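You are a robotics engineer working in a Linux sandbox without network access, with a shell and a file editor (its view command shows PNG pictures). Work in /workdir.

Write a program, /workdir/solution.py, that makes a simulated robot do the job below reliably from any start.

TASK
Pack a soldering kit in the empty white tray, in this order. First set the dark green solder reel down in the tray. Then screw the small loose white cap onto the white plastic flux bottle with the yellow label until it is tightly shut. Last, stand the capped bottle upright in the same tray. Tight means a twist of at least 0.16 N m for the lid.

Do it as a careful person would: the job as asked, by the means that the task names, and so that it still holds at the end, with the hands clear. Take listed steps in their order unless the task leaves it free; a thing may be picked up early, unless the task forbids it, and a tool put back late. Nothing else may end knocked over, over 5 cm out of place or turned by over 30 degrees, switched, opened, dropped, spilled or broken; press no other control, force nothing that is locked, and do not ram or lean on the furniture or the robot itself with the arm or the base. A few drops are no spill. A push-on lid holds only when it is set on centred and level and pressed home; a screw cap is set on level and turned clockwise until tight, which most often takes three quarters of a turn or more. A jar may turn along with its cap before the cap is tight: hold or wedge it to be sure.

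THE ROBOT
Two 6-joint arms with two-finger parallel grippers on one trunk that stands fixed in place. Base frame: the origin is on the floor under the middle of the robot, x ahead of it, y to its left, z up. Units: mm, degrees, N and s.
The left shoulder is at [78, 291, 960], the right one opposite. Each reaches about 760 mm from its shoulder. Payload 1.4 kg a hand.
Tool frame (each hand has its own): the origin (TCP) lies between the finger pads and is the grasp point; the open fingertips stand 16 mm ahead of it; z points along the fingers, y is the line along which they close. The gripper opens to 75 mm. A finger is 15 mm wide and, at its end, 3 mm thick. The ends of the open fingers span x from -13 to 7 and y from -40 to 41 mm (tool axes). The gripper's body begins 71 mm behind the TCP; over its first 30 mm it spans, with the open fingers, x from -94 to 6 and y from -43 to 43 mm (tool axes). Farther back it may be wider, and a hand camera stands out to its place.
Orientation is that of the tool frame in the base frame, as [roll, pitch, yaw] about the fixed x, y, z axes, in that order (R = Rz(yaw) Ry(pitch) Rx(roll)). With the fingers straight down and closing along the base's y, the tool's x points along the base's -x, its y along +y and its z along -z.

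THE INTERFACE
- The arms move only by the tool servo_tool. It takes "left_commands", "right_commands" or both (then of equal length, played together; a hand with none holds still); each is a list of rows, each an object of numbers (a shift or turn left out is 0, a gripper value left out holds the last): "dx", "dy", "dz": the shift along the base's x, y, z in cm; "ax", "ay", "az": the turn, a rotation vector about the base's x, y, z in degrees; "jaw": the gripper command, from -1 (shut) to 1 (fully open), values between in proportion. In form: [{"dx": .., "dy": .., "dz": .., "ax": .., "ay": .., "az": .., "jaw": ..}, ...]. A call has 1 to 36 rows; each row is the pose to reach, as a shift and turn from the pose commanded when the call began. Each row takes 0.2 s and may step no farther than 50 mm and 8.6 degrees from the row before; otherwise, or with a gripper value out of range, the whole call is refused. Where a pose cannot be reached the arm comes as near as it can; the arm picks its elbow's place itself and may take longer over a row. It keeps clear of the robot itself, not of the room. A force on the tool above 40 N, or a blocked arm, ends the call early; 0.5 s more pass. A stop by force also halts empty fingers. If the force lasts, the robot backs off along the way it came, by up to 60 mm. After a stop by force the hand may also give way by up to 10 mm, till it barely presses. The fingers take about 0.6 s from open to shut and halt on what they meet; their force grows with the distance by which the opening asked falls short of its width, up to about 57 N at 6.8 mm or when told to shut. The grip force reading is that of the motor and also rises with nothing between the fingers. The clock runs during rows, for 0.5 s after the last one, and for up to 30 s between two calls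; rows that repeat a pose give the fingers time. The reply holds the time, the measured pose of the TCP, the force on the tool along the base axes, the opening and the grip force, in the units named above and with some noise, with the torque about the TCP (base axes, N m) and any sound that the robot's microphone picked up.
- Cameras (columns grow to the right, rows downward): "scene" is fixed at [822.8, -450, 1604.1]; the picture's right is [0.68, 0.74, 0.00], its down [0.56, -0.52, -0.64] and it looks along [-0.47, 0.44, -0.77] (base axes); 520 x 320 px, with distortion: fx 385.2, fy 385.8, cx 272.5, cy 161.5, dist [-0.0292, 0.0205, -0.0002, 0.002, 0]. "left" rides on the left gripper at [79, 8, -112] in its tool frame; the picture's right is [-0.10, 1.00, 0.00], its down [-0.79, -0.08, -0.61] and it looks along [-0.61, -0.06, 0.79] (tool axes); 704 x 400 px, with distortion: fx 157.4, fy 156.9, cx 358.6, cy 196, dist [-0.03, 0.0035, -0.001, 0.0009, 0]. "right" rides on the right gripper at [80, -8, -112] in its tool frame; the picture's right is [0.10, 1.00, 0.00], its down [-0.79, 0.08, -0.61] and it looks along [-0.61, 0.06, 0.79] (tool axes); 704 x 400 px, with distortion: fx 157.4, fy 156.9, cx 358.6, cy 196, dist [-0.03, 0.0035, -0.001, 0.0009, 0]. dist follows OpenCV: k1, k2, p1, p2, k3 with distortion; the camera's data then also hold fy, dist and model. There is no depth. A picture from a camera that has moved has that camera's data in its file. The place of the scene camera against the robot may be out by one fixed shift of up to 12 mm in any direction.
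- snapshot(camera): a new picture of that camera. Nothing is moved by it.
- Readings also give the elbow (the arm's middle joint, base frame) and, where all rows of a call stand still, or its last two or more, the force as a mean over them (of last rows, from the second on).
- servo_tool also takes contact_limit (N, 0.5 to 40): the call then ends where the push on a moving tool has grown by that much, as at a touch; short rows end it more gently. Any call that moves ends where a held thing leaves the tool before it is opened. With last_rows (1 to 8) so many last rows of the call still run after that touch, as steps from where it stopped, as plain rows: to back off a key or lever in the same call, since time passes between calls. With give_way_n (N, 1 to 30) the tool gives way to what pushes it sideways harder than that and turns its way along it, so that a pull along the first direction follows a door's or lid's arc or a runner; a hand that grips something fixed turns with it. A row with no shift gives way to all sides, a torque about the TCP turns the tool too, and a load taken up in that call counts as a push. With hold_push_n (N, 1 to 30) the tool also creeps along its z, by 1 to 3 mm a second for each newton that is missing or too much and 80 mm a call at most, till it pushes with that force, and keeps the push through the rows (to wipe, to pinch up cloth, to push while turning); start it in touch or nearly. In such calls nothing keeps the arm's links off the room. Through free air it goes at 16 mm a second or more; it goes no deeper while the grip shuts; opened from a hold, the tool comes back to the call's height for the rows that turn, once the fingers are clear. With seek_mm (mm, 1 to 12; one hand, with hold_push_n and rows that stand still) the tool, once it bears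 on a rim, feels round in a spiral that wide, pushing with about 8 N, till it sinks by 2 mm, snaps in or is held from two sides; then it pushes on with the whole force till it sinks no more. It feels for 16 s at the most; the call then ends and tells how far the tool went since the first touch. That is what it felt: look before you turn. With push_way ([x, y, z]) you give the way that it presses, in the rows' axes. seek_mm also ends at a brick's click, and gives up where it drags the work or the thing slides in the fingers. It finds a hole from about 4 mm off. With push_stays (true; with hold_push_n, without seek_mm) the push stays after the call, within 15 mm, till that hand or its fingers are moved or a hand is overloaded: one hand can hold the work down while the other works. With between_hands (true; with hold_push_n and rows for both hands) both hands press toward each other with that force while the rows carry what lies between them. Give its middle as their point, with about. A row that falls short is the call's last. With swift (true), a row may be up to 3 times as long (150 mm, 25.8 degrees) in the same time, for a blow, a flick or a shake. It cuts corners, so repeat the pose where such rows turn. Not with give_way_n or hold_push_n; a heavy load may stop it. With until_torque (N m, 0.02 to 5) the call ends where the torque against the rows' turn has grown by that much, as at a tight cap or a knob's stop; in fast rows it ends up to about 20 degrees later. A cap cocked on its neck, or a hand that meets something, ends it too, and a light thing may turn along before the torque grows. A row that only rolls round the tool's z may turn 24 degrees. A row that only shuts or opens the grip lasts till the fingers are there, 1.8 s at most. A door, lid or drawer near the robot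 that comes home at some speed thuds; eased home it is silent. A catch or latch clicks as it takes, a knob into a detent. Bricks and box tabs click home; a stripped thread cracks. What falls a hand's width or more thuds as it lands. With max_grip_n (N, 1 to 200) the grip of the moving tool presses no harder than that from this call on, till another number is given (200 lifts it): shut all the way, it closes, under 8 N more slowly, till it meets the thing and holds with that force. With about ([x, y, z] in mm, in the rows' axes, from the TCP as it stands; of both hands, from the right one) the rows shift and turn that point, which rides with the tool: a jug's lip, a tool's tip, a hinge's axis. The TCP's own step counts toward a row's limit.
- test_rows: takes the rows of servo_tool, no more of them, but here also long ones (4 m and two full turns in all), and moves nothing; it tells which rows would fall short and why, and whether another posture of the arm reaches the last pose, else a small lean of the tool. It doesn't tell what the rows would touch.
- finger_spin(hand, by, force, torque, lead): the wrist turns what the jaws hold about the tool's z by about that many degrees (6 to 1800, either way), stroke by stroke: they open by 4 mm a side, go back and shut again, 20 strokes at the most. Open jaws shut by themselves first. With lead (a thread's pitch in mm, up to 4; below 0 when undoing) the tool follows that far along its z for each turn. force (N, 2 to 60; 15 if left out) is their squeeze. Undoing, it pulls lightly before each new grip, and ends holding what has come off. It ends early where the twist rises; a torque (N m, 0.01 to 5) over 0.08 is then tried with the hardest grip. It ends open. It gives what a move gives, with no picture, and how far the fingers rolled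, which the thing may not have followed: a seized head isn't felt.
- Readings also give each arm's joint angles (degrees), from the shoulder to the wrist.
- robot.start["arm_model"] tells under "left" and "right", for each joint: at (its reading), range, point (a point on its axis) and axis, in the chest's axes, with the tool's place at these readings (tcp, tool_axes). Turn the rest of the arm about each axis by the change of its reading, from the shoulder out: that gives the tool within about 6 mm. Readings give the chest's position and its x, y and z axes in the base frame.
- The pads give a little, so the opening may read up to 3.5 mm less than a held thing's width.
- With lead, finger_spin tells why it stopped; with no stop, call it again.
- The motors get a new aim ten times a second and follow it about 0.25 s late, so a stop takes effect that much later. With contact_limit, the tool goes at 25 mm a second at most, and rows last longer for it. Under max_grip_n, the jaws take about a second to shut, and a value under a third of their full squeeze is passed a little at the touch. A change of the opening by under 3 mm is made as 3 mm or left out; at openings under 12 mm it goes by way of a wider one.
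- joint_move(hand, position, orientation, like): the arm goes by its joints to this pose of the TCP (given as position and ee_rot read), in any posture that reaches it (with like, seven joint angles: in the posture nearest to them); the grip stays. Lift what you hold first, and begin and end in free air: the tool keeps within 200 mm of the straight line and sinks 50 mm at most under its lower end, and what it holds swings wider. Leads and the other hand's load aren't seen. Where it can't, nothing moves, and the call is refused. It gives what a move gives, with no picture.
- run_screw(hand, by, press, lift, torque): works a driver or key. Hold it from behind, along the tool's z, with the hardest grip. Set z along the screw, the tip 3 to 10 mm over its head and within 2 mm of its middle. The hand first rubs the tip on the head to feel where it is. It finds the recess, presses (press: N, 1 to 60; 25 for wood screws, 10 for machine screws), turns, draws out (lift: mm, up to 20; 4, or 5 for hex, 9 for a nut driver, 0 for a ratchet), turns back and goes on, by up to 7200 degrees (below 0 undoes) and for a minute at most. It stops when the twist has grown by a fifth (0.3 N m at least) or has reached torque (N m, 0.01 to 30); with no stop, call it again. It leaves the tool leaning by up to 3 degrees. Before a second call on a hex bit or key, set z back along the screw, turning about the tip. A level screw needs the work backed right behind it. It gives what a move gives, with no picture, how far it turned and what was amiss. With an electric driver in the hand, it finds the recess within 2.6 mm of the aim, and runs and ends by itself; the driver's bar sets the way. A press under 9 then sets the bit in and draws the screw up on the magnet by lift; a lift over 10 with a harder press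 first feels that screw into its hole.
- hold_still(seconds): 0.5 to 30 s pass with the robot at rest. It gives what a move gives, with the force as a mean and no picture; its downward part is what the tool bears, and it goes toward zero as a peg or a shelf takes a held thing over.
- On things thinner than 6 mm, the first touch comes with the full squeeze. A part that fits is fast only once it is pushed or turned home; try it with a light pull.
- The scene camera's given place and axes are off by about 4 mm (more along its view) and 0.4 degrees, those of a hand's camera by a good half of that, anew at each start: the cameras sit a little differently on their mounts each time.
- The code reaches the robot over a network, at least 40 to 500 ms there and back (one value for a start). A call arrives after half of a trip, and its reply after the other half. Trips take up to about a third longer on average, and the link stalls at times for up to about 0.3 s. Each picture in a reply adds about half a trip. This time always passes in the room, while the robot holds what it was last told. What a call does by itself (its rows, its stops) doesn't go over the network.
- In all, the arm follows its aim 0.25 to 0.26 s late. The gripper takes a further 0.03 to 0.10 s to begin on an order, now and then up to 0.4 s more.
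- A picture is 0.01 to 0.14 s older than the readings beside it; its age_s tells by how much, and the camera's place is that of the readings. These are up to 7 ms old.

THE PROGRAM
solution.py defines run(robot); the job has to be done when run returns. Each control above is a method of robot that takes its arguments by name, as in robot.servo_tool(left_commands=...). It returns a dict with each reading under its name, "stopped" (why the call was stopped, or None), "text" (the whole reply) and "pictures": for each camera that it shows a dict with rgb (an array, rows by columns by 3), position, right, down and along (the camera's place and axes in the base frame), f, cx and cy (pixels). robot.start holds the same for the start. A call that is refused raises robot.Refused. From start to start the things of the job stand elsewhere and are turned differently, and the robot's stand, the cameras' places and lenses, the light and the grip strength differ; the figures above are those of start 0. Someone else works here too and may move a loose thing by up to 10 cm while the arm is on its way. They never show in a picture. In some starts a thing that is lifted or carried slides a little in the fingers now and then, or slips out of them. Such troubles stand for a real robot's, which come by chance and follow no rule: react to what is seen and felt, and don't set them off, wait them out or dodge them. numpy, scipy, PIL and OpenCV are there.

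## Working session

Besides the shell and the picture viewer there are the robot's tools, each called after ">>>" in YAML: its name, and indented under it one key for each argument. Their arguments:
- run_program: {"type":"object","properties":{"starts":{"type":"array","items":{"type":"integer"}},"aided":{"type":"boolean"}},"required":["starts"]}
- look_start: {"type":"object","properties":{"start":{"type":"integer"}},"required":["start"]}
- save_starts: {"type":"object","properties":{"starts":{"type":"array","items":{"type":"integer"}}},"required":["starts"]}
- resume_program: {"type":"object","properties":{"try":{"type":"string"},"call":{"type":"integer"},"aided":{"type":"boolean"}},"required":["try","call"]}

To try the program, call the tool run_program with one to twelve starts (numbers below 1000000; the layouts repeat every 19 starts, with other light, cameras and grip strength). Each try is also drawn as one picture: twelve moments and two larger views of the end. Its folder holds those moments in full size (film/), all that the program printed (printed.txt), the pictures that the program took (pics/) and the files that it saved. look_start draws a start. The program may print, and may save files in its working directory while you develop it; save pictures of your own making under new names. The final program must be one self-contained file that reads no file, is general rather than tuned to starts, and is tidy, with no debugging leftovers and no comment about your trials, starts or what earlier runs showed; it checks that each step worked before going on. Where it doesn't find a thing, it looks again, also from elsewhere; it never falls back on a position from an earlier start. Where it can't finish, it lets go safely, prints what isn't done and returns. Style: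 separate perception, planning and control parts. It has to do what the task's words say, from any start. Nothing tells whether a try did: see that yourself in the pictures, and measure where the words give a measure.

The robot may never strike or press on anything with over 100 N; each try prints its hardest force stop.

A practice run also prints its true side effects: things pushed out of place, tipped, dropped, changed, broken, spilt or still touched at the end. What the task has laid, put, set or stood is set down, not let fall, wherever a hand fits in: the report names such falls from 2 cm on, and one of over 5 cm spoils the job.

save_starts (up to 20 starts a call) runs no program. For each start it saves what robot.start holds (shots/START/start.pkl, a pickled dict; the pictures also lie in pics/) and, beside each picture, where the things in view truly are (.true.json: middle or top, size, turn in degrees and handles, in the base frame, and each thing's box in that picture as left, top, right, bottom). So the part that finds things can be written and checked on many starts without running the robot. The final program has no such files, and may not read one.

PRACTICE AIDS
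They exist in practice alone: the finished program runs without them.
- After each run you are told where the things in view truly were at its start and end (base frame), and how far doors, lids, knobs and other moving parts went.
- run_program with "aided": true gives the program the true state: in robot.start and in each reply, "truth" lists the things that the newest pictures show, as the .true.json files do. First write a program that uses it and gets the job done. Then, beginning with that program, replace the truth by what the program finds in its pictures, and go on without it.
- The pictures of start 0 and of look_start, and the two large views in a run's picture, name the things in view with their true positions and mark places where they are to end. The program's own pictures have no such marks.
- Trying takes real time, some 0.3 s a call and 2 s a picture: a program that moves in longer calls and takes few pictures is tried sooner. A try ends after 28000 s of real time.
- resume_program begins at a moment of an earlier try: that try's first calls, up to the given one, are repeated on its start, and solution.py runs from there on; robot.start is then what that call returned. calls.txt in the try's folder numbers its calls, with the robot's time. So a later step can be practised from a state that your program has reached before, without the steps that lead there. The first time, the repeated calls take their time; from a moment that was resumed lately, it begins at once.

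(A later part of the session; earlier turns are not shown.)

```bash
cd /workdir; cat src/p1_perception.py
```

```text
# ======================================================================================
# Perception
# ======================================================================================


class View:
    """A picture with the lens and the pose of its camera."""

    def __init__(self, picture):
        self.rgb = np.ascontiguousarray(picture["rgb"], np.uint8)
        axes = np.array([picture["right"], picture["down"], picture["along"]], float).T
        self.pose = Pose(np.array(picture["position"], float), Rotation.from_matrix(axes).as_matrix())
        self.focal = np.array([picture["f"], picture.get("fy", picture["f"])], float)
        self.centre = np.array([picture["cx"], picture["cy"]], float)
        self.lens = np.array(picture.get("dist", np.zeros(5)), float)
        self.clear = np.zeros(self.rgb.shape[:2], np.uint8)
        self.clear[2:-2, 2:-2] = 1
        self.colour = self._balanced_colour()

    def _balanced_colour(self):
        """Brightness, greenness and yellowness of each pixel, with the bench's colour cast taken out."""
        rgb = self.rgb.astype(np.float32)
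        grid = bench_grid(12.0, BENCH_Z)
        bench = self.sample(rgb, self.project(grid))[self.sees(grid)]
        bench = bench[(bench.min(1) > 20) & (bench.max(1) < 245)]
        if len(bench) > 100:
            rgb = rgb / np.median(bench / bench.mean(1, keepdims=True), axis=0).astype(np.float32)
        return rgb @ np.float32([[1 / 3, -0.5, 0.5], [1 / 3, 1.0, 0.5], [1 / 3, -0.5, -1.0]])

    def project(self, points):
        local = self.pose.inward(points)
        depth = np.maximum(local[..., 2], 1.0)
        x, y = np.clip(local[..., 0] / depth, -4, 4), np.clip(local[..., 1] / depth, -4, 4)
        k1, k2, p1, p2, k3 = self.lens
        r2 = x * x + y * y
        gain = 1 + r2 * (k1 + r2 * (k2 + r2 * k3))
        bent = np.stack([x * gain + 2 * p1 * x * y + p2 * (r2 + 2 * x * x),
                         y * gain + 2 * p2 * x * y + p1 * (r2 + 2 * y * y)], -1)
        return bent * self.focal + self.centre

    @staticmethod
    def sample(image, pixels, interpolation=cv2.INTER_LINEAR):
        flat = np.clip(pixels, -9, 9999).astype(np.float32).reshape(-1, 2)
        count = len(flat)
        flat = np.vstack([flat, np.zeros((1000 - count % 1000, 2), np.float32)]).reshape(-1, 1000, 2)
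        values = cv2.remap(image, flat, None, interpolation)
        return values.reshape(-1, *image.shape[2:])[:count].reshape(pixels.shape[:-1] + image.shape[2:])

    def sees(self, points):
        ahead = unit(self.pose.inward(points))[..., 2] > 0.3
        return ahead & (self.sample(self.clear, self.project(points), cv2.INTER_NEAREST) > 0)

    def colour_at(self, points):
        return self.sample(self.colour, self.project(points))

    def hide(self, points, margin=3):
        """Leaves out what lies behind the convex body around these points."""
        hull = cv2.convexHull(np.int32(np.round(self.project(points))))
        cv2.fillConvexPoly(self.clear, hull, 0)
        cv2.polylines(self.clear, [hull], True, 0, 2 * margin + 1)

    def hide_gripper(self, tool, opening):
        for side in (-1, 1):
            pad = side * opening / 2
            self.hide(tool.outward(np.vstack([box((-10, 5), (pad, pad + side * 3), (FINGER_AHEAD,)),
                                              box((-80, 0), (pad, pad + side * 32), (-62,))])), 2)
        self.hide(tool.outward(box((-80, 0), (-55, 55), (-60, -85))))
        self.hide(tool.outward(box((-44, -12), (-30, 30), (-85, -180))))


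def bench_grid(step, height):
    xs, ys = np.meshgrid(np.arange(*WORK_X, step), np.arange(*WORK_Y, step), indexing="ij")
    return np.stack([xs, ys, np.full(xs.shape, height)], -1)


# ---- The camera's true orientation, from the level and plumb edges of the room -------


def straight_edges(view):
    """The ends of the picture's straight edges as rays in the camera's frame, and their lengths in pixels."""
    zoom, border = 1.5, np.array([30, 15])
    lens = np.array([[view.focal[0], 0, view.centre[0]], [0, view.focal[1], view.centre[1]], [0, 0, 1]])
    ideal = lens.copy()
    ideal[:2, 2] += border
    ideal[:2] *= zoom
    size = tuple(int(v) for v in (np.array(view.rgb.shape[1::-1]) + 2 * border) * zoom)
    maps = cv2.initUndistortRectifyMap(lens, view.lens, None, ideal, size, cv2.CV_32FC1)
    grey = np.uint8(255 * (cv2.cvtColor(view.rgb, cv2.COLOR_RGB2GRAY) / 255) ** 0.6)
    straight = cv2.remap(grey, *maps, cv2.INTER_CUBIC, borderMode=cv2.BORDER_REPLICATE)
    clear = cv2.remap(cv2.erode(view.clear, np.ones((5, 5), np.uint8)), *maps, cv2.INTER_NEAREST)
    found = cv2.createLineSegmentDetector(cv2.LSD_REFINE_STD, 0.6).detect(straight)[0]
    ends = np.zeros((0, 2, 2)) if found is None else found.reshape(-1, 2, 2)
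    lengths = np.linalg.norm(ends[:, 0] - ends[:, 1], axis=1) / zoom
    keep = lengths > 12
    for share in (0.1, 0.5, 0.9):
        keep &= view.sample(clear, ends[:, 0] * share + ends[:, 1] * (1 - share), cv2.INTER_NEAREST) > 0
    rays = np.concatenate([ends[keep], np.ones((keep.sum(), 2, 1))], -1) @ np.linalg.inv(ideal).T
    return rays, lengths[keep]


def room_turn(view, room, span):
    """The turn, within span, that makes the camera see the room's edges along the room's axes.

    Returns its rotation vector and covariance, or None if the picture shows too few such edges.
    """
    rays, lengths = straight_edges(view)
    if len(rays) < 12:
        return None

    def misses(vectors):
        """For each edge and room axis, by how many pixels the edge's ends miss that direction."""
        directions = np.swapaxes(np.swapaxes(turn(vectors) @ view.pose.axes, -1, -2) @ room, -1, -2)
        lines = np.cross(rays.mean(1)[:, None], directions[..., None, :, :])
        across = np.einsum("...nkj,nj->...nk", lines, rays[:, 0])
        return view.focal[0] * across / np.linalg.norm(lines[..., :2], axis=-1)

    steps = np.linspace(-span, span, 2 * int(np.ceil(span / 2)) + 1)
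    trials = box(steps, steps, steps)
    slant = np.degrees(np.abs(misses(trials)).min(-1) / (lengths / 2))
    best = None
    for vector in trials[np.argsort(-np.exp(-(slant / 1.5) ** 2) @ lengths)[:4]]:
        for tolerance in (1.5, 1.0, 0.7, 0.5, 0.3, 0.3, 0.2, 0.2):
            table = misses(vector + np.vstack([np.zeros(3), 0.01 * np.eye(3)]))
            table = table[:, np.arange(len(rays)), np.abs(table[0]).argmin(1)]
            miss, slope = table[0], (table[1:] - table[0]).T / 0.01
            noise = np.hypot(0.12, np.radians(tolerance) * lengths / 2)
            weight = (noise * (1 + (miss / noise) ** 2)) ** -2
            spread = np.linalg.inv(slope.T @ (slope * weight[:, None]) + np.eye(3) / 25)
            vector = vector - spread @ slope.T @ (weight * miss)
        support = np.exp(-(miss / noise / 1.5) ** 2) @ lengths
        if best is None or support > best[0]:
            best = support, vector, spread
    support, vector, spread = best
    if support < 700 or np.abs(vector).max() > span + 2:
        return None
    return vector, spread


# ---- Outlines of the things, and fitting them to a picture ---------------------------


def silhouette(view, points, behind=()):
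    """Points and tangents along the outline of a convex body, less what other convex bodies cover."""
    pixels = view.project(points)
    order = cv2.convexHull(np.float32(pixels), returnPoints=False)[:, 0]
    order = np.append(order, order[0])
    run = np.append(0, np.cumsum(np.linalg.norm(np.diff(pixels[order], axis=0), axis=1)))
    stations = np.linspace(0, run[-1], int(np.clip(run[-1] / 2, 24, 160)), endpoint=False)
    side = np.clip(np.searchsorted(run, stations, "right") - 1, 0, len(order) - 2)
    share = (stations - run[side]) / np.maximum(run[side + 1] - run[side], 1e-9)
    along = points[order[side + 1]] - points[order[side]]
    return uncovered(view, (points[order[side]] + share[:, None] * along, unit(along)), behind)


def circle(view, pose, radius, height):
    scale = np.linalg.norm(np.diff(view.project(pose.outward([[0, 0, height], [radius, 0, height]])), axis=0))
    local = rings([(radius, height)], int(np.clip(3 * scale, 24, 96)))
    return pose.outward(local), unit(np.cross(UP, local)) @ pose.axes.T


def uncovered(view, edge, bodies):
    points, tangents = edge
    keep = np.ones(len(points), bool)
    for body in bodies:
        hull = cv2.convexHull(np.float32(view.project(body)))
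        keep &= np.array([cv2.pointPolygonTest(hull, pixel, True) < -1.0 for pixel in view.project(points).tolist()])
    return points[keep], tangents[keep]


def facing(view, pose, edge, sign=1):
    """The part of a circle on a round thing that faces the camera, or with sign -1 faces away."""
    points, tangents = edge
    keep = sign * np.sum(np.cross(tangents, pose.axes[:, 2]) * unit(view.pose.at - points), 1) > 0.08
    return points[keep], tangents[keep]


def tray_edges(view, pose):
    corners = box(TRAY_HALF[0] * np.array([-1, 1]), TRAY_HALF[1] * np.array([-1, 1]), (0, TRAY_HEIGHT))
    points, tangents = silhouette(view, pose.outward(corners))
    local = pose.inward(points)
    keep = (np.max(TRAY_HALF - np.abs(local[:, :2]), axis=1) > 12) & (local[:, 2] > TRAY_HEIGHT - 1)
    foot = (np.max(TRAY_HALF - np.abs(local[:, :2]), axis=1) > 12) & (local[:, 2] < 1)
    return [(points[keep | foot], tangents[keep | foot])]


def reel_edges(view, pose):
    return [circle(view, pose, REEL_RADIUS, REEL_HEIGHT)]


def cap_edges(view, pose):
    return [circle(view, pose, CAP_RADIUS, CAP_HEIGHT)]


def bottle_edges(view, pose):
    body, neck, collar = (pose.outward(rings(part)) for part in (BOTTLE_BODY, BOTTLE_NECK, BOTTLE_COLLAR))
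    return [silhouette(view, body, (neck, collar)),
            silhouette(view, neck, (collar,)),
            facing(view, pose, circle(view, pose, *BOTTLE_MOUTH)),
            facing(view, pose, circle(view, pose, BOTTLE_RADIUS, LABEL_TOP))]


@dataclass
class Sighting:
    """A thing as one picture shows it. The pose is that of the middle of its foot."""
    pose: Pose
    spread: np.ndarray  # covariance of its place
    support: float  # share of the visible outline that lies on edges of the picture
    visible: float  # share of the outline that is in sight


def edge_profiles(view, edges_of, pose, reach, turns):
    """Edge strength across each visible point of the outline, and how those points move with the pose."""
    points, tangents = (np.vstack(part) for part in zip(*edges_of(view, pose)))
    seen = view.sees(points)
    points, tangents = points[seen], tangents[seen]
    pixels = view.project(points)
    along = unit(view.project(points + 0.5 * tangents) - pixels)
    normals = np.c_[-along[:, 1], along[:, 0]]
    offsets = np.arange(-reach - 0.5, reach + 0.51, 0.25)
    lines = pixels[:, None] + offsets[:, None] * normals[:, None]
    colours = np.mean([view.sample(view.colour, lines + side * along[:, None], cv2.INTER_CUBIC)
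                       for side in (-0.7, 0.0, 0.7)], axis=0)
    strength = np.linalg.norm((colours[:, 4:] - colours[:, :-4]) * [1.0, 1.5, 0.7], axis=-1)
    motions = list(np.eye(3)) + [np.radians(np.cross(axis, points - pose.at)) for axis in turns]
    slopes = np.stack([np.sum((view.project(points + 0.1 * m) - pixels) * normals, 1) / 0.1 for m in motions], 1)
    return strength, offsets[2:-2], slopes, seen.mean() if len(seen) else 0.0


def fit_outline(view, edges_of, pose, doubt, height_doubt, turns=()):
    """Moves a thing, from a guess good to about doubt, till its outline lies on the picture's edges.

    Its height is trusted to height_doubt. It may also turn about the axes in turns.
    """
    guess = pose.at
    turns = np.reshape(turns, (-1, 3))

    def moved(step):
        return Pose(pose.at + step[:3], turn(step[3:] @ turns) @ pose.axes)

    ray = unit(pose.at - view.pose.at)
    scale = view.focal[0] / max(view.pose.inward(pose.at)[2], 40.0)
    reach = float(np.ceil(np.clip(1.5 * (doubt + height_doubt / 2) * scale, 3, 16)))
    strength, offsets, slopes, visible = edge_profiles(view, edges_of, pose, reach, turns)
    if len(strength) < 12:
        return None
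    across = np.linspace(-doubt, doubt, 2 * int(np.clip(doubt * scale * 1.5, 3, 8)) + 1)
    deep = np.linspace(-2, 2, 7) * height_doubt / max(abs(ray[2]), 0.4)
    sideways = unit(np.cross(ray, [0.3, 0.9, 0.1]))
    trials = np.array(list(product(across, across, deep, *[(-3.0, 0.0, 3.0)] * len(turns))))
    trials[:, :3] = trials[:, :3] @ np.array([sideways, np.cross(ray, sideways), ray])
    index = np.clip(np.rint((trials @ slopes.T - offsets[0]) / 0.25).astype(int), 0, len(offsets) - 1)
    pose = moved(trials[np.sqrt(strength)[np.arange(len(strength)), index].sum(1).argmax()])

    for reach, tolerance in ((2.5, 1.0), (1.5, 0.6), (1.5, 0.4), (1.5, 0.4)):
        strength, offsets, slopes, visible = edge_profiles(view, edges_of, pose, reach, turns)
        if len(strength) < 12:
            return None
        peak = strength.argmax(1)
        inner = np.clip(peak, 1, len(offsets) - 2)
        before, top, after = (strength[np.arange(len(peak)), inner + k] for k in (-1, 0, 1))
        shift = offsets[inner] + 0.125 * np.clip((before - after) / np.minimum(before - 2 * top + after, -1e-6), -2, 2)
        trust = (peak == inner) * np.clip((top - 2.0) / 6.0, 0, 1)
        prior = np.diag([1e-3, 1e-3, 0.5 / height_doubt ** 2] + [1e-2] * len(turns))
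        pull = prior[:, 2] * (guess[2] - pose.at[2])
        step = np.zeros(slopes.shape[1])
        for _ in range(5):
            weight = trust / (1 + ((shift - slopes @ step) / tolerance) ** 2)
            normal = slopes.T @ (slopes * weight[:, None])
            step = np.linalg.solve(normal + prior, slopes.T @ (weight * shift) + pull)
        pose = moved(step)
    support = np.mean((trust > 0.3) & (np.abs(shift - slopes @ step) < 0.7))
    spread = np.linalg.inv(normal / max(weight.sum(), 1.0) + 1e-6 * np.eye(len(step)))[:3, :3] * 0.15 ** 2
    return Sighting(pose, spread, float(support), float(visible))


# ---- Finding the things on the bench -------------------------------------------------


def peaks(score, grid, floor, count=4):
    """The best places of a score over the bench, best first."""
    rows, columns = np.nonzero((score == maximum_filter(score, 9)) & (score > floor))
    return [(rows[k], columns[k], np.append(grid[rows[k], columns[k], :2], BENCH_Z))
            for k in np.argsort(-score[rows, columns])[:count]]


class TopView:
    """A picture laid out flat, as it would be if all that it shows lay at one height."""

    def __init__(self, view, height, step):
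        self.grid = bench_grid(step, height)
        self.seen = np.float32(view.sees(self.grid))
        self.bright, self.green, self.yellow = np.moveaxis(view.colour_at(self.grid), -1, 0)
        self.step = step

    def offsets(self, reach):
        line = np.arange(-int(reach / self.step), int(reach / self.step) + 1) * self.step
        return np.meshgrid(line, line, indexing="ij")

    def mean(self, layer, window, least=0.5):
        """Mean of a layer over a window around each place; nan where too little of it is in sight."""
        window = np.float32(window / window.sum())
        total, seen = (cv2.filter2D(np.float32(image), -1, window, borderType=cv2.BORDER_CONSTANT)
                       for image in (layer * self.seen, self.seen))
        return np.where(seen > least, total / np.maximum(seen, least), np.nan)


def tray_guesses(view):
    """An evenly bright rectangle with darker bench along its sides."""
    top = TopView(view, BENCH_Z + TRAY_HEIGHT / 2, 5.0)
    light = np.log(top.bright + 20) - 3 * (np.abs(top.yellow) + np.abs(top.green)) / (top.bright + 20)
    x, y = top.offsets(170)
    yaws, scores = np.arange(0, 180, 6), []
    for yaw in yaws:
        local = np.stack([x, y], -1) @ turn(yaw * UP)[:2, :2]
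        outside = np.max(np.abs(local) - TRAY_HALF, axis=-1)
        border = (outside > 5) & (outside < 25)
        scores.append(top.mean(light, outside < -5) - top.mean(np.minimum(light, np.log(140)), border, 0.35))
    scores = np.nan_to_num(scores)
    return [Pose(at, turn(yaws[scores[:, i, j].argmax()] * UP)) for i, j, at in peaks(scores.max(0), top.grid, 0.25, 2)]


def reel_guesses(view):
    """A green ring around a white label."""
    top = TopView(view, BENCH_Z + REEL_HEIGHT, 3.0)
    radius = np.hypot(*top.offsets(40))
    rim = (radius > 21) & (radius < 29)
    green = top.mean(np.clip(top.green / (top.bright + 15), -0.1, 0.18), rim)
    label = top.mean(np.log(top.bright + 10), radius < 11) - top.mean(np.log(top.bright + 10), rim)
    return [Pose(at) for _, _, at in peaks(np.nan_to_num(np.maximum(green, 0) * np.clip(label, 0, 1.2)), top.grid, 0.025)]


def cap_guesses(view):
    """A small colourless disc that is brighter than what lies around it."""
    top = TopView(view, BENCH_Z + CAP_HEIGHT, 2.5)
    x, y = top.offsets(24)
    radius = np.hypot(x, y)
    light = np.log(top.bright + 20)
    tint = (np.abs(top.yellow) + np.abs(top.green)) / (top.bright + 20)
    around = [top.mean(light, (radius > 17) & (radius < 23) & (x * dx + y * dy > 0.7 * radius), 0.3)
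              for dx, dy in rings([(1, 0)], 8)[:, :2]]
    around = np.sort(np.nan_to_num(around, nan=9.0), axis=0)[:6].mean(0)
    score = top.mean(light - 2 * tint, radius < 11, 0.7) - around
    return [Pose(at) for _, _, at in peaks(np.nan_to_num(score), top.grid, 0.1, 8)]


def bottle_guesses(view):
    """A yellow band with a colourless, light body over it."""
    grid = bench_grid(6.0, BENCH_Z)
    toward = unit((view.pose.at - grid) * [1, 1, 0])
    wall = np.stack([grid + BOTTLE_RADIUS * toward @ turn(angle * UP) for angle in (-50, -20, 20, 50)])

    def band(heights):
        points = np.concatenate([wall + height * UP for height in heights])
        bright, green, yellow = np.moveaxis(view.colour_at(points), -1, 0)
        seen = view.sees(points)
        tint = np.clip((yellow - np.abs(green - yellow / 3)) / (bright + 15), 0, 0.5)
        return [(layer * seen).sum(0) / np.maximum(seen.sum(0), len(points) / 2) for layer in (tint, bright)]

    (label, label_bright), (body, body_bright) = band((14, 25, 36)), band((54, 66, 78))
    score = (label - body) * np.clip(body_bright / (label_bright + 1), 0, 1)
    return [Pose(at) for _, _, at in peaks(score, grid, 0.12)]
```

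```bash
cd /workdir; cat src/p2_model.py src/p4_control.py
```

```text
# ======================================================================================
# The arms' geometry, and its calibration from the hand cameras
# ======================================================================================

JOINTS = [0, 1, 3, 4, 5, 6]  # the readings list a seventh joint that doesn't move


def read_pose(reply, side):
    axes = Rotation.from_euler("xyz", reply[f"{side}_ee_rot"], degrees=True).as_matrix()
    return Pose(np.array(reply[f"{side}_position"], float), axes)


class Kinematics:
    def __init__(self, start, side):
        model = start["arm_model"][side]
        chest = Pose(np.array(start["chest position"], float), Rotation.from_matrix(np.transpose(start["chest axes"])).as_matrix())
        self.home = np.array(model["at"], float)[JOINTS]
        self.limits = np.array(model["range"], float)[JOINTS].T
        self.points = chest.outward(np.array(model["point"])[JOINTS])
        self.axes = unit(np.array(model["axis"])[JOINTS]) @ chest.axes.T
        self.tool = chest * Pose(np.array(model["tcp"], float), Rotation.from_matrix(np.transpose(model["tool_axes"])).as_matrix())
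        self.base = self.points[0]

    def chain(self, joints):
        """The tool's pose, and the Jacobian of its place and orientation."""
        link, axes, points = Pose(np.zeros(3)), [], []
        for rotation, point, axis in zip(turn(self.axes * (joints - self.home)[:, None]), self.points, self.axes):
            axes.append(link.axes @ axis)
            points.append(link.outward(point))
            link = link * Pose(point - rotation @ point, rotation)
        tool = link * self.tool
        return tool, np.hstack([np.radians(np.cross(axes, tool.at - np.array(points))), axes]).T

    def forward(self, joints):
        return self.chain(joints)[0]

    def inverse(self, pose, seed):
        """The joint angles for a pose, ignoring their limits; None if it is out of reach."""
        joints = np.array(seed, float)
        for _ in range(30):
            tool, jacobian = self.chain(joints)
            error = np.r_[pose.at - tool.at, turn_vector(pose.axes @ tool.axes.T)]
            if np.abs(error).max() < 0.01:
                return joints
            step = np.linalg.solve(jacobian.T @ jacobian + 1e-3 * np.eye(6), jacobian.T @ error)
            joints += step * min(1.0, 25.0 / np.abs(step).max())
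            joints[2] = max(joints[2], 18.0)  # keeps the elbow up
        return None


class Calibration:
    """A Kalman filter for the offsets of an arm's joint readings and of its camera's mount.

    The room's edges give the camera's orientation; things that stand on the bench give its place.
    """

    def __init__(self, kinematics, mount):
        self.kinematics, self.mount = kinematics, mount
        self.state = np.zeros(9)
        self.spread = np.diag([2.0] * 6 + [1.5] * 3) ** 2
        self.landmarks = {}

    @property
    def offsets(self):
        return self.state[:6]

    def camera(self, joints):
        """The camera's pose at these readings, and its Jacobian by the state."""
        tool, jacobian = self.kinematics.chain(joints + self.offsets)
        camera = tool * self.mount.shifted(self.state[6:9])
        slopes = np.zeros((6, len(self.state)))
        slopes[:, :6] = jacobian
        slopes[:3, :6] += np.radians(np.cross(jacobian[3:].T, camera.at - tool.at)).T
        slopes[:3, 6:9] = tool.axes
        return camera, slopes

    def doubt(self, joints):
        """Standard errors of the camera's place and orientation."""
        slopes = self.camera(joints)[1]
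        return np.sqrt(np.diag(slopes @ self.spread @ slopes.T))

    def _update(self, error, slopes, noise):
        total = np.linalg.inv(slopes @ self.spread @ slopes.T + noise)
        if error @ total @ error > 25:
            return False
        gain = self.spread @ slopes.T @ total
        self.state = self.state + gain @ error
        self.spread = self.spread - gain @ slopes @ self.spread
        return True

    def add_orientation(self, joints, axes, spread):
        camera, slopes = self.camera(joints)
        return self._update(turn_vector(axes @ camera.axes.T), slopes[3:], 4 * spread + 0.25 ** 2 * np.eye(3))

    def add_landmark(self, joints, name, from_camera, spread, height):
        """Takes in where a thing whose foot is at a known height was seen, relative to the camera."""
        if name not in self.landmarks:
            self.landmarks[name] = len(self.state)
            self.state = np.append(self.state, [0.0, 0.0])
            self.spread = np.pad(self.spread, (0, 2))
            self.forget(name)
        k = self.landmarks[name]
        noise = 2 * spread + np.eye(3) * (1.0 + (0.004 * np.linalg.norm(from_camera)) ** 2)
        for _ in range(2):
            camera, slopes = self.camera(joints)
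            slopes[:2, k:k + 2] = -np.eye(2)
            if self._update(np.append(self.state[k:k + 2], height) - camera.at - from_camera, slopes[:3], noise):
                return
            self.forget(name)

    def forget(self, name):
        """For a thing that has been moved."""
        if name in self.landmarks:
            k = self.landmarks[name]
            self.spread[k:k + 2, :] = self.spread[:, k:k + 2] = 0.0
            self.spread[k:k + 2, k:k + 2] = 1000.0 ** 2 * np.eye(2)


# ======================================================================================
# Control
# ======================================================================================

STICTION = np.array([0.15, 0.75, 0.45, 0.25, 0.25, 0.25])  # by how much each joint trails its command
STIFFNESS = np.array([80.0, 80.0, 80.0, 10.0, 10.0, 10.0])  # N m per radian


def between(start, goal, step, turn_step=7.0):
    """Poses along the straight way from start to goal, without start."""
    shift, vector = goal.at - start.at, turn_vector(goal.axes @ start.axes.T)
    count = int(max(1, np.ceil(np.linalg.norm(shift) / step), np.ceil(np.linalg.norm(vector) / turn_step)))
    return [Pose(start.at + share * shift, turn(share * vector) @ start.axes) for share in np.arange(1, count + 1) / count]


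class Arm:
    """Moves one hand by true poses: makes up for the joints' offsets, sag and stiction."""

    def __init__(self, robot, side):
        self.robot, self.side = robot, side
        self.kinematics = Kinematics(robot.start, side)
        mount = read_pose(robot.start, side).inverse() * View(robot.start["pictures"][side]).pose
        self.calibration = Calibration(self.kinematics, mount)
        self.sag = np.zeros(6)
        self.push, self.planned = 0.0, None
        self.read(robot.start)
        self.aim = self.joints.copy()

    def read(self, reply):
        coarse = np.array(reply[f"{self.side}_joint angles"], float)[JOINTS]
        fine = self.kinematics.inverse(read_pose(reply, self.side), coarse)
        self.joints = fine if fine is not None and np.abs(fine - coarse).max() < 1.0 else coarse
        self.opening = reply[f"{self.side}_grip_width"]
        self.force = np.array(reply[f"{self.side}_contact_force"], float)
        self.moment = np.array(reply[f"{self.side}_moment"], float)
        self.reply = reply

    @property
    def pose(self):
        return self.kinematics.forward(self.joints + self.calibration.offsets)

    def _send(self, aims, opening=None, **options):
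        origin, rows = self.kinematics.forward(self.aim), []
        for aim in aims:
            pose = self.kinematics.forward(aim)
            values = np.r_[(pose.at - origin.at) / 10, turn_vector(pose.axes @ origin.axes.T)]
            rows.append(dict(zip(("dx", "dy", "dz", "ax", "ay", "az"), np.round(values, 4).tolist())))
            if opening is not None:
                rows[-1]["jaw"] = 2 * opening / JAW_OPEN - 1
        self.read(self.robot.servo_tool(**{f"{self.side}_commands": rows}, **options))
        self.aim = self.joints + self.sag if self.reply["stopped"] or "hold_push_n" in options else aims[-1]
        return self.reply["stopped"]

    def follow(self, poses, push=0.0, opening=None, **options):
        """Runs through poses, one to a row, while the downward push goes over to the given one.

        Returns why the robot stopped, if it did.
        """
        joints, lead, aims = self.joints, np.clip(self.aim - self.sag - self.joints, -STICTION, STICTION), []
        if self.push:
            joints, lead = self.planned
        for pose, force in zip(poses, np.linspace(self.push, push, len(poses) + 1)[1:]):
            true_joints = self.kinematics.inverse(pose, joints + self.calibration.offsets)
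            if true_joints is None:
                raise Unreachable
            following = true_joints - self.calibration.offsets
            lead = np.clip(lead + 12 * STICTION * (following - joints), -STICTION, STICTION)
            joints = following
            torques = -force * np.degrees(self.kinematics.chain(true_joints)[1][2]) / 1000
            aims.append(joints + self.sag + lead + np.degrees(torques / STIFFNESS))
        self.push, self.planned = push, (joints, lead)
        for first in range(0, len(aims), 36):
            if self._send(aims[first:first + 36], opening, **options):
                break
        return self.reply["stopped"]

    def move(self, goal, step=30.0, **options):
        return self.follow(between(self.pose, goal, step, 6.0), **options)

    def settle(self, goal, tolerance=1.0, step=30.0, tries=4):
        """Moves to a pose in free air and corrects till it is within tolerance; returns what is left."""
        for _ in range(tries):
            self.move(goal, step)
            trail = self.aim - self.joints - self.sag
            self.sag += 0.7 * (trail - np.clip(trail, -STICTION, STICTION))
            miss = max(np.linalg.norm(goal.at - self.pose.at), 2 * np.linalg.norm(turn_vector(goal.axes @ self.pose.axes.T)))
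            if miss < tolerance:
                break
        return miss

    def grip(self, opening, force=200):
        self._send([self.aim] * 3, opening, max_grip_n=force)
        return self.opening

    def look(self, room):
        """A picture from the hand's camera, with the camera's true pose."""
        view = View(self.robot.snapshot(camera=self.side)["pictures"][self.side])
        view.pose = self.calibration.camera(self.joints)[0]
        view.hide_gripper(self.pose, self.opening)
        found = room_turn(view, room, min(9.0, 1.0 + 3 * self.calibration.doubt(self.joints)[3:].max()))
        if found:
            axes = turn(found[0]) @ view.pose.axes
            if self.calibration.add_orientation(self.joints, axes, found[1]):
                view.pose = Pose(self.calibration.camera(self.joints)[0].at, axes)
        return view


class Unreachable(Exception):
    pass
```

```bash
cd /workdir; cat dev/common.py dev/exp_base.py dev/exp3.py dev/crop.py dev/t_perc.py show.sh
```

```text
import pickle, json, numpy as np, cv2
np.set_printoptions(suppress=True, precision=2, linewidth=160)
def proj(p,P):
    P=np.asarray(P,float).reshape(-1,3)-np.asarray(p['position'])
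    R=np.array([p['right'],p['down'],p['along']]); Q=P@R.T
    x=Q[:,0]/Q[:,2]; y=Q[:,1]/Q[:,2]; k1,k2,p1,p2,k3=p['dist']; r2=x*x+y*y
    g=1+k1*r2+k2*r2**2+k3*r2**3
    return np.c_[p['f']*(x*g+2*p1*x*y+p2*(r2+2*x*x))+p['cx'], p['fy']*(y*g+p1*(r2+2*y*y)+2*p2*x*y)+p['cy']]
def load(s):
    d=pickle.load(open(f'/workdir/shots/{s}/start.pkl','rb')); th={}
    for c in ['scene','left','right']:
        for t in json.load(open(f'/workdir/shots/{s}/pics/000_{c}.true.json'))['things']: th[t['name']]=t
    return d,th
def circ(c,r,z,n=60):
    a=np.linspace(0,2*np.pi,n); return np.c_[c[0]+r*np.cos(a),c[1]+r*np.sin(a),np.full(n,z)]
def pic(run,name):
    p=json.load(open(f'/workdir/runs/{run}/pics/{name}.json'))
    for k in ('position','right','down','along','dist'): p[k]=np.array(p[k],float)
    p['rgb']=cv2.imread(f'/workdir/runs/{run}/pics/{name}.png')[:,:,::-1].copy()
    return p
def sheet(ims,cols,out,scale=1):
    ims=[cv2.resize(i,None,fx=scale,fy=scale,interpolation=cv2.INTER_CUBIC if scale>1 else cv2.INTER_AREA) if scale!=1 else i for i in ims]
    H=max(i.shape[0] for i in ims); W=max(i.shape[1] for i in ims)
    rows=(len(ims)+cols-1)//cols; S=np.zeros((rows*H,cols*W,3),np.uint8)
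    for k,i in enumerate(ims): S[k//cols*H:k//cols*H+i.shape[0],k%cols*W:k%cols*W+i.shape[1]]=i
    cv2.imwrite('/workdir/view/'+out,S[:,:,::-1])
import pickle
np.set_printoptions(suppress=True, precision=1, linewidth=160)
DOWN=np.diag([-1.,1,-1])
def hand(at,az,tilt=0): return Pose(np.array(at,float),turn(az*UP)@turn([0,-tilt,0])@DOWN)
def truth(r,names=('lid','flux bottle')):
    return ' '.join(f"{t['name'][:4]} {t['centre']} y{t['yaw']} t{t['tilt']} "+str({k:v for k,v in t.items() if k not in('name','centre','size','yaw','tilt','foot_top_z')} or '') for t in r['truth'] if t['name'] in names)
def st(A,tag):
    r=A.reply; txt=[l for l in r['text'].split('\n') if not l.startswith(('left_','right_','chest','clock','left joints','right joints'))]
    print(tag,f"t{r['clock']}",A.pose.at,turn_vector(A.pose.axes@DOWN.T),'F',A.force,'M',A.moment.tolist(),'w',A.opening,'|',truth(r),'|',txt or '')
def prep(robot):
    L=Arm(robot,'left'); R=Arm(robot,'right'); room=np.eye(3)
    T={t['name']:t for t in robot.start['truth']}
    P={n:Pose(np.array([*t['centre'][:2],750.]),turn(t['yaw']*UP)) for n,t in T.items()}
    ED={'parts tray':(tray_edges,[UP]),'lid':(cap_edges,()),'flux bottle':(bottle_edges,())}
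    def see(A,names):
        v=A.look(room); out={}
        for n in names:
            d=A.calibration.doubt(A.joints); s=fit_outline(v,ED[n][0],P[n],4+2*d[:2].max(),2+d[2],ED[n][1])
            if s and s.support>0.65 and s.visible>0.6:
                rel=s.pose.at-v.pose.at
                if n!='parts tray': A.calibration.add_landmark(A.joints,n,rel,s.spread,750.)
                at=A.calibration.camera(A.joints)[0].at+rel
                at=at+s.spread[:,2]/(s.spread[2,2]+2)*(750-at[2]); out[n]=at
                print('   see',n,at-P[n].at,round(s.support,2),np.sqrt(np.diag(s.spread)))
        print('   cal',A.calibration.state[:9],np.sqrt(np.diag(A.calibration.spread))[:9])
        return out,v
    cap=P['lid'].at; bot=P['flux bottle'].at
    see(L,['lid','flux bottle'])
    L.move(hand([400,220,960],-20,35)); see(L,['lid','flux bottle'])
    L.move(hand([cap[0],cap[1],930],40)); see(L,['lid','flux bottle'])
    L.move(hand([cap[0],cap[1],930],0)); 
    print(L.settle(hand([cap[0],cap[1],810],0))); o,v=see(L,['lid','flux bottle']); c=o['lid']
    print(L.settle(hand([c[0],c[1],790],0))); o,v=see(L,['lid']); c=o['lid']
    L.grip(45); st(L,'open')
    print(L.settle(hand([c[0],c[1],775],0))); 
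    L.move(hand([c[0],c[1],755],0),step=2,contact_limit=6); st(L,'touch')
    z=L.pose.at[2]; L._send([L.aim]*2); st(L,'still'); print(L.aim-L.joints)
    print(L.settle(hand([c[0],c[1],z+3],0))); st(L,'up'); print(L.aim-L.joints,L.sag)
    see(L,['lid'])
    L.grip(0,30); st(L,'grip'); inhand=L.pose.inverse()*Pose(np.array([c[0],c[1],750.]))
    L.calibration.forget('lid')
    L.move(L.pose.shifted([0,0,30])); st(L,'lift')
    v=L.look(room); g=L.pose*inhand; s=fit_outline(v,cap_edges,g,4,2); print('cap in hand',inhand.at,L.pose.inward(s.pose.at),s.support,s.visible)
    inhand=L.pose.inverse()*s.pose
    L.move(hand([c[0],c[1],930],0)); az=heading(bot-L.kinematics.base)+45
    def over(b,z): 
        h=hand([0,0,0],az); return h.shifted(np.array([b[0],b[1],z])-(h*inhand).at)
    print(L.settle(over(bot,915))); o,v=see(L,['flux bottle']); b=o['flux bottle']
    R.move(hand([300,-200,1000],20,20)); R.move(hand([bot[0]-10,bot[1]-170,900],50,45)); see(R,['flux bottle'])
    print(L.settle(over(b,886),0.7)); st(L,'above'); robot.snapshot(camera='left'); robot.snapshot(camera='right')
    print('cap believed',(L.pose*inhand).at,'bottle',b)
    for A in (L,R): A.robot=None
    pickle.dump((L,R,inhand,b,az),open('state.pkl','wb')) if 0 else pickle.dump(dict(L=(L.calibration.state,L.calibration.spread,L.calibration.landmarks,L.sag,L.aim),R=(R.calibration.state,R.calibration.spread,R.calibration.landmarks,R.sag,R.aim),inhand=(inhand.at,inhand.axes),b=b,az=az,start={k:v for k,v in robot.start.items()}),open('state.pkl','wb'))
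    for A in (L,R): A.robot=robot
    return L,R,inhand,b,az

def restore(robot,run):
    S=pickle.load(open(f'/workdir/runs/{run}/state.pkl','rb'))
    class Fake: start=S['start']
    arms=[]
    for k,side in (('L','left'),('R','right')):
        A=Arm(Fake,side); A.robot=robot; A.calibration.state,A.calibration.spread,A.calibration.landmarks,A.sag,A.aim=S[k]; A.read(robot.start); A.aim=A.joints+A.sag; arms.append(A)
    return *arms,Pose(*S['inhand']),S['b'],S['az']
def run(robot):
    L,R,inhand,b,az=restore(robot,'004_start0')
    L.aim=pickle.load(open('/workdir/runs/004_start0/state.pkl','rb'))['L'][4]
    R.move(hand([b[0]-60,b[1]-150,930],50,40))
    def over(z,yaw): 
        h=hand([0,0,0],az+yaw); return h.shifted(np.array([b[0],b[1],z])-(h*inhand).at)
    L.move(over(868,0),step=2); st(L,'down')
    z=868.; f=0
    for f in (5,10,15,20): L.follow([over(z,0)]*3,push=f); st(L,f'push{f}'); print('    lag',L.aim-L.joints)
    L.follow([over(z,0)]*3,push=15)
    for stroke in range(4):
        yaw=0
        for i in range(5):
            L.follow([over(z-k/5*0.2,yaw-5*k) for k in range(1,6)],push=15); yaw-=25; z-=0.2; st(L,f'turn{stroke}.{i}')
        L.follow([over(z,yaw)]*4,push=0); st(L,'rel'); robot.snapshot(camera='right')
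        L.grip(44); st(L,'open'); 
        L.follow([over(z,yaw+5*k) for k in range(1,26)]); L.settle(over(z,0),1.5); st(L,'back'); L.grip(0); st(L,'grip')
        L.follow([over(z,0)]*4,push=15); st(L,'push')
    L.follow([over(z,0)]*4,push=0)
    robot.snapshot(camera='left')
from common import *
import sys,glob,os
# usage: crop.py run cols scale name[:x,y,w,h] ...
run=sys.argv[1]; ims=[]
for a in sys.argv[4:]:
    n,_,b=a.partition(':'); r=run
    if '/' in n: r,n=n.split('/')
    f=sorted(glob.glob(f'/workdir/runs/{r}/pics/{int(n):03d}_*.png') if n.isdigit() else glob.glob(f'/workdir/runs/{r}/pics/{n}.png'))[0]
    im=cv2.imread(f)[:,:,::-1]
    if b: x,y,w,h=map(int,b.split(',')); im=im[y:y+h,x:x+w]
    im=cv2.resize(im,None,fx=float(sys.argv[3]),fy=float(sys.argv[3]),interpolation=cv2.INTER_CUBIC); cv2.putText(im,n,(3,14),0,0.5,(255,0,0),1); ims.append(im)
sheet(ims,int(sys.argv[2]),'a.png')
from common import *
import sys,time
exec(open('../src/p0_head.py').read()+open('../src/p1_perception.py').read())
def tool_of(r,h): return Pose(np.array(r[h+'_position']),Rotation.from_euler('xyz',r[h+'_ee_rot'],degrees=True).as_matrix())
KIND={'parts tray':(tray_guesses,tray_edges,10,[UP]),'solder reel':(reel_guesses,reel_edges,6,()),'lid':(cap_guesses,cap_edges,4,()),'flux bottle':(bottle_guesses,bottle_edges,8,())}
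def test(tag,p,th,tool=None,draw=None):
    v=View(p); t=time.time()
    if tool: v.hide_gripper(tool,75)
    rt=room_turn(v,np.eye(3),8 if tool else 1)
    if rt: v.pose.axes=turn(rt[0])@v.pose.axes
    o=[]; im=cv2.resize(v.rgb//2+v.rgb//2*v.clear[...,None],None,fx=2,fy=2,interpolation=cv2.INTER_CUBIC)
    for n,(gs,ed,doubt,turns) in KIND.items():
        tr=np.array([*th[n]['centre'][:2],750]); S=[fit_outline(v,ed,g,doubt,6,turns) for g in gs(v)]
        txt=''
        for k,s in enumerate(S):
            if s is None: continue
            good=level_distance(s.pose.at,tr)<30
            if good: txt+=f'[{k}]{np.round(s.pose.at-tr).astype(int)} {s.support:.2f}/{s.visible:.1f} '
            elif s.support>0.6: txt+=f'F{k}:{s.support:.2f}/{s.visible:.1f} '
            if good or s.support>0.6:
                for P,T in ed(v,s.pose):
                    for u in v.project(P): cv2.circle(im,np.int32(np.round(u*2+0.5)),0,(255,0,0) if good else (0,255,255),1)
        o.append(n[-4:]+' '+(txt or '-'))
    print(tag,'' if rt else 'NOROOM',' | '.join(o).replace('  ',' '))
    return im
if __name__=='__main__':
    for s in range(19):
        d,th=load(s); test(s,d['pictures']['scene'],th)
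    st,log=pickle.load(open(f'../runs/003_start12/log.pkl','rb')); th={t['name']:t for t in st['truth']}; ims=[]
    for r in [r for r in log if 'pic' in r][::2]:
        ims.append(test(r['hand'],r['pic'],th,tool_of(r,r['hand'])))
    sheet([ims[2],ims[5]],1,'a.png')
#!/bin/bash
cd /workdir; cat $(ls -d runs/* | tail -1)/printed.txt | sed 's/  */ /g; s/\.0,/,/g; s/\.0\]/]/g; s/\[ /[/g' | cut -c1-${1:-200}
```

View /workdir/start0/pics/000_scene.png

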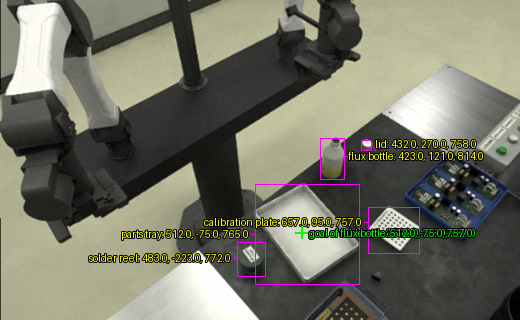

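```bash
cd /workdir; ./show.sh 230; cat shots/0/pics/000_scene.true.json | head -c 3500
```

```text
down t40.1 [423.6 122.1 900.1] [-0.1 -0.2 18.6] F [2.5 -0.9 7.6] M [0.17, 0.01, 0.03] w 26.6 | flux [422, 121, 814] y-31.0 t1 lid [423, 120, 886] y-71.0 t0 | 
push5 t41.2 [423.4 123.7 890.4] [0.2 0.2 18.7] F [3.7 -0.2 7.9] M [0.02, -0.01, -0.02] w 26.6 | flux [422, 121, 814] y-31.0 t0 lid [422, 121, 876] y-72.0 t0 | 
 lag [-0.1 2.2 0.6 -0.9 0.5 -0.4]
push10 t42.4 [423.6 124.2 889.9] [0.2 0.2 18.6] F [-0.7 0.7 12.4] M [0.05, 0, 0.02] w 26.6 | flux [422, 121, 814] y-31.0 t0 lid [422, 121, 876] y-72.0 t0 | 
 lag [-0.1 3.5 1.3 -1.7 1.3 -0.3]
push15 t43.5 [423.4 124. 889.1] [0.4 0.2 18.6] F [-2.4 0.3 15.3] M [0, -0.04, -0.01] w 26.6 | flux [422, 121, 814] y-31.0 t0 lid [422, 121, 876] y-72.0 t0 | 
 lag [-0.1 4.8 2.1 -2.7 2. -0.4]
push20 t44.7 [423.5 123.5 888.3] [0.4 0.4 18.5] F [-3.4 0.9 19.6] M [-0.01, -0.06, -0.01] w 26.6 | flux [422, 121, 814] y-31.0 t0 lid [422, 121, 876] y-72.0 t0 | 
 lag [-0.2 5.8 3.3 -3.9 2.9 -0.3]
turn0.0 t47.4 [424. 123.1 889. ] [-0.1 0.7 -5.9] F [-0.9 1.6 14.2] M [0.11, 0, 0.07] w 26.6 | flux [423, 121, 814] y-32.0 t0 lid [423, 121, 876] y-96.0 t0 | 
turn0.1 t49.0 [424.3 122.4 889.1] [-0.2 1. -31. ] F [-3.6 2.4 12.6] M [0.04, -0.07, 0.02] w 26.6 | flux [423, 121, 814] y-32.0 t0 lid [423, 121, 876] y-121.0 t0 | 
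turn0.2 t50.6 [423.8 121.7 889. ] [-0.4 0.5 -56.1] F [-2.4 1.2 12. ] M [0.16, -0.11, 0.06] w 26.6 | flux [423, 121, 814] y-33.0 t0 lid [423, 121, 876] y-146.0 t0 | 
turn0.3 t52.1 [423.8 121.4 888.9] [-0.3 0.7 -80.7] F [3.1 0.1 14.2] M [0.08, -0.1, 0.05] w 26.6 | flux [423, 121, 814] y-33.0 t0 lid [423, 121, 875] y-171.0 t0 | 
turn0.4 t53.7 [423.9 121.1 888.5] [-0.5 0.8 -105.9] F [4.3 -0.8 13.9] M [0, -0.06, 0.09] w 26.6 | flux [423, 121, 814] y-34.0 t0 lid [424, 121, 875] y164.0 t1 | 
rel t55.1 [423.7 120. 890.5] [0.2 0.7 -106.3] F [-2.2 1.9 -1.5] M [0.11, -0.02, 0.03] w 26.6 | flux [423, 120, 814] y-34.0 t0 lid [423, 119, 875] y164.0 t0 | 
open t56.5 [423.6 118.6 890.4] [0.1 0.5 -106.4] F [1.3 0. -0.8] M [0.06, 0.02, -0.01] w 43.7 | flux [422, 120, 814] y-34.0 t0 lid [422, 120, 875] y164.0 t0 | 
back t63.7 [423.4 123.2 890.3] [0.3 0.1 19. ] F [0.8 0.4 -1.7] M [-0.07, 0.03, -0.06] w 43.7 | flux [422, 120, 814] y-34.0 t0 lid [422, 120, 875] y164.0 t0 | 
grip t65.0 [424.1 123.3 891.3] [0.3 -0.1 19.1] F [1.3 -1.2 -0.6] M [-0.02, 0, -0.02] w 26.2 | flux [423, 120, 814] y-34.0 t0 lid [423, 120, 875] y164.0 t0 | 
push t66.4 [424.5 124.5 889.1] [0.3 -0.3 18.9] F [6.3 -2.6 14.7] M [0.07, 0.04, 0.01] w 26.2 | flux [423, 120, 814] y-34.0 t0 lid [423, 120, 875] y164.0 t0 | 
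turn1.0 t68.0 [424.8 122.7 888.7] [-0. 0.5 -5.8] F [-4. 2.5 14.2] M [0.03, -0.09, 0.09] w 26.2 | flux [424, 121, 814] y-34.0 t0 lid [424, 121, 875] y139.0 t0 | 
turn1.1 t69.5 [424.7 122.2 888.4] [-0.3 0.5 -30.6] F [-1.9 0.3 14.8] M [0.08, -0.09, 0.09] w 26.2 | flux [424, 121, 814] y-35.0 t0 lid [424, 121, 874] y115.0 t0 | 
turn1.2 t71.1 [424.7 120.9 888.5] [-0.3 0.5 -55.3] F [1.3 0.1 12.2] M [-0.02, -0.04, 0.05] w 26.2 | flux [424, 120, 814] y-35.0 t0 lid [424, 120, 874] y90.0 t0 | 
turn1.3 t72.6 [423.9 120.9 888.2] [-0.5 0.3 -80.7] F [-2.4 3. 11.3] M [0.02, -0.1, 0.09] w 26.2 | flux [424, 120, 814] y-35.0 t0 lid [424, 120, 874] y64.0 t0 | 
turn1.4 t74.2 [423.7 120.7 887.8] [-0.6 0.3 -105.4] F [2.8 -0.7 13.4] M [0.02, -0.03, 0.09] w 26.2 | flux [423, 120, 814] y-36.0 t0 lid [424, 120, 874] y40.0 t0 | 
rel t75.6 [423.9 121.1 889.8] [-0.1 0.2 -105.8] F [3.4 -2.1 -1. ] M [0.08, -0.06, 0] w 26.2 | flux [423, 120, 814] y-36.0 t0 lid [423, 120, 874] y39.0 t0 | 
open t77.0 [423.2 118.8 889.8] [0.1 0.2 -106.1] F [2.5 -1.5 0.1] M [0.04, 0.01, 0.01] w 44.5 | flux [422, 120, 814] y-36.0 t0 lid [422, 120, 874] y39.0 t0 | 
back t83.4 [423.4 123. 890.2] [-0.1 -0.1 18.8] F [-1.7 -0.4 -0.9] M [-0.07, 0.03, 0] w 44.5 | flux [422, 120, 814] y-36.0 t0 lid [422, 120, 874] y39.0 t0 | 
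grip t84.7 [423.6 122.9 890.2] [-0.1 -0.2 18.8] F [1.9 -1.7 -0.8] M [-0.01, 0.02, -0.01] w 26.2 | flux [422, 120, 814] y-36.0 t0 lid [422, 120, 874] y39.0 t0 | 
push t86.2 [424.3 123.2 887.6] [0.6 0.2 18.7] F [-5.6 1.3 12.5] M [-0.13, -0.14, -0.01] w 26.2 | flux [423, 120, 814] y-36.0 t0 lid [423, 120, 874] y39.0 t1 | 
turn2.0 t87.8 [425. 123.2 887.8] [-0.1 0.1 -5.1] F [-3.3 1.7 13.2] M [-0.02, 0.01, 0.19] w 26.2 | flux [425, 122, 814] y-54.0 t0 lid [425, 122, 874] y16.0 t0 | 
turn2.1 t89.3 [426.1 121.5 887.9] [-0.3 -0.1 -30.1] F [-1.8 1.5 14.8] M [0.05, 0.01, 0.16] w 26.2 | flux [426, 120, 814] y-79.0 t0 lid [426, 120, 874] y-9.0 t0 | 
turn2.2 t90.9 [425.3 117.8 888.3] [-0.8 -0.5 -55.6] F [3.6 -1.2 13.9] M [0.02, 0.13, 0.14] w 26.2 | flux [426, 115, 814] y-105.0 t1 lid [425, 116, 874] y-35.0 t1 | 
turn2.3 t92.5 [422.7 118.1 887.9] [-1.1 0.3 -80.2] F [3.1 -1.6 13.5] M [0, -0.02, 0.1] w 26.2 | flux [421, 116, 814] y-129.0 t0 lid [422, 116, 874] y-59.0 t0 | 
turn2.4 t94.1 [421.9 120.6 887.8] [-1. 0.4 -105.1] F [3.9 -1.9 13.9] M [0.08, 0.03, 0.17] w 26.2 | flux [421, 119, 814] y-154.0 t0 lid [421, 119, 874] y-84.0 t0 | 
rel t95.4 [422.9 121.9 890.1] [-0.3 0.3 -105.8] F [1.2 -0.8 -0.1] M [0, -0.01, 0.03] w 26.2 | flux [421, 119, 814] y-155.0 t0 lid [421, 119, 874] y-85.0 t0 | 
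open t96.9 [424.1 121.1 890. ] [-0. 0.1 -105.9] F [1.2 -0.1 -0.8] M [-0.01, 0.07, 0.06] w 44.5 | flux [421, 119, 814] y-155.0 t0 lid [421, 119, 874] y-85.0 t0 | 
back t105.5 [423.9 122.2 889.1] [-0.1 -0.1 18.8] F [1.9 -1.4 2.2] M [-0.03, 0, -0.01] w 44.5 | flux [421, 119, 814] y-155.0 t0 lid [421, 119, 874] y-85.0 t0 | 
grip t106.9 [423.6 122.7 888.1] [-0. 0.1 19. ] F [2.5 -1.4 2.1] M [0.08, -0.06, 0] w 26.2 | flux [421, 119, 814] y-155.0 t0 lid [421, 119, 874] y-85.0 t0 | 
push t108.2 [423.5 122.8 886.5] [0.3 -0. 18.6] F [-2.9 1.2 12.9] M [-0.05, -0.01, 0.01] w 26.2 | flux [421, 119, 814] y-155.0 t0 lid [421, 119, 874] y-85.0 t0 | 
turn3.0 t109.8 [424.3 123.2 886.6] [0.1 0.5 -5.6] F [-3.7 2. 13.4] M [0.03, -0.02, 0.1] w 26.2 | flux [422, 121, 814] y-179.0 t0 lid [422, 122, 874] y-109.0 t0 | 
turn3.1 t111.4 [425. 123.2 886.9] [-0.1 0.5 -30.4] F [-0.1 1.1 15.3] M [0.03, 0.02, 0.12] w 26.2 | flux [423, 123, 814] y156.0 t0 lid [423, 123, 874] y-134.0 t0 | 
turn3.2 t112.9 [424.5 121.7 887. ] [-0.4 0.3 -55.4] F [2.6 -1.8 13.4] M [0.03, 0.02, 0.11] w 26.2 | flux [423, 122, 814] y131.0 t0 lid [423, 122, 874] y-159.0 t0 | 
turn3.3 t114.5 [423.8 122.8 886.8] [-0.3 0.8 -80.3] F [3.4 -0.5 14. ] M [-0.05, -0.04, 0.09] w 26.2 | flux [423, 124, 814] y106.0 t0 lid [423, 123, 874] y176.0 t1 | 
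turn3.4 t116.1 [423.6 122.3 886.6] [-0.3 0.3 -105.3] F [3. -1. 14.1] M [0.06, -0.02, 0.09] w 26.2 | flux [424, 123, 814] y81.0 t0 lid [424, 123, 874] y151.0 t0 | 
rel t117.4 [424.3 122.1 888.8] [0.3 0.5 -106.1] F [-3.2 2.1 -1.9] M [0.07, -0.05, 0.08] w 26.2 | flux [424, 123, 814] y80.0 t0 lid [424, 122, 874] y150.0 t0 | 
open t118.9 [424. 121.2 888.9] [0.3 0.3 -106.1] F [0. -0.3 -1. ] M [0.11, 0.01, -0.01] w 44.1 | flux [424, 123, 814] y80.0 t0 lid [424, 123, 874] y150.0 t0 | 
back t125.2 [423.4 122.9 887.3] [-0.1 0. 18.6] F [5.3 -2.6 0.6] M [-0.02, 0.03, 0.06] w 44.1 | flux [424, 123, 814] y80.0 t0 lid [424, 123, 874] y150.0 t0 | 
grip t126.6 [423.1 123. 886.7] [-0.1 0.1 18.6] F [3.4 -2.4 0.4] M [-0.01, 0.08, 0.01] w 26.2 | flux [424, 122, 814] y80.0 t1 lid [425, 121, 874] y150.0 t1 | 
push t128.0 [423.3 123.4 884.7] [0.5 0.2 18.9] F [-5.8 1.8 10.8] M [-0.19, -0.1, -0.03] w 26.2 | flux [424, 122, 814] y80.0 t1 lid [425, 121, 874] y151.0 t1 | 
{"time_s": 0.0, "things": [{"name": "solder reel", "centre": [483.0, -223.0, 772.0], "size": [64.0, 64.0, 44.0], "yaw": 173.0, "tilt": 0, "foot_top_z": [750.0, 794.0], "box": [237, 242, 265, 276]}, {"name": "parts tray", "centre": [512.0, -75.0, 765.0], "size": [160.0, 220.0, 30.0], "yaw": 81.0, "tilt": 0, "foot_top_z": [750.0, 780.0], "box": [255, 184, 359, 284]}, {"name": "flux bottle", "centre": [423.0, 121.0, 814.0], "size": [56.0, 56.0, 128.0], "yaw": -31.0, "tilt": 0, "foot_top_z": [750.0, 878.0], "box": [320, 138, 344, 179]}, {"name": "lid", "centre": [432.0, 270.0, 758.0], "size": [28.0, 28.0, 16.0], "yaw": -90.0, "tilt": 0, "foot_top_z": [750.0, 766.0], "box": [361, 140, 371, 150]}, {"name": "calibration plate", "centre": [657.0, 95.0, 757.0], "size": [90.0, 90.0, 15.0], "yaw": -86.0, "tilt": 0, "foot_top_z": [750.0, 765.0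], "box": [368, 207, 419, 253]}]}
```

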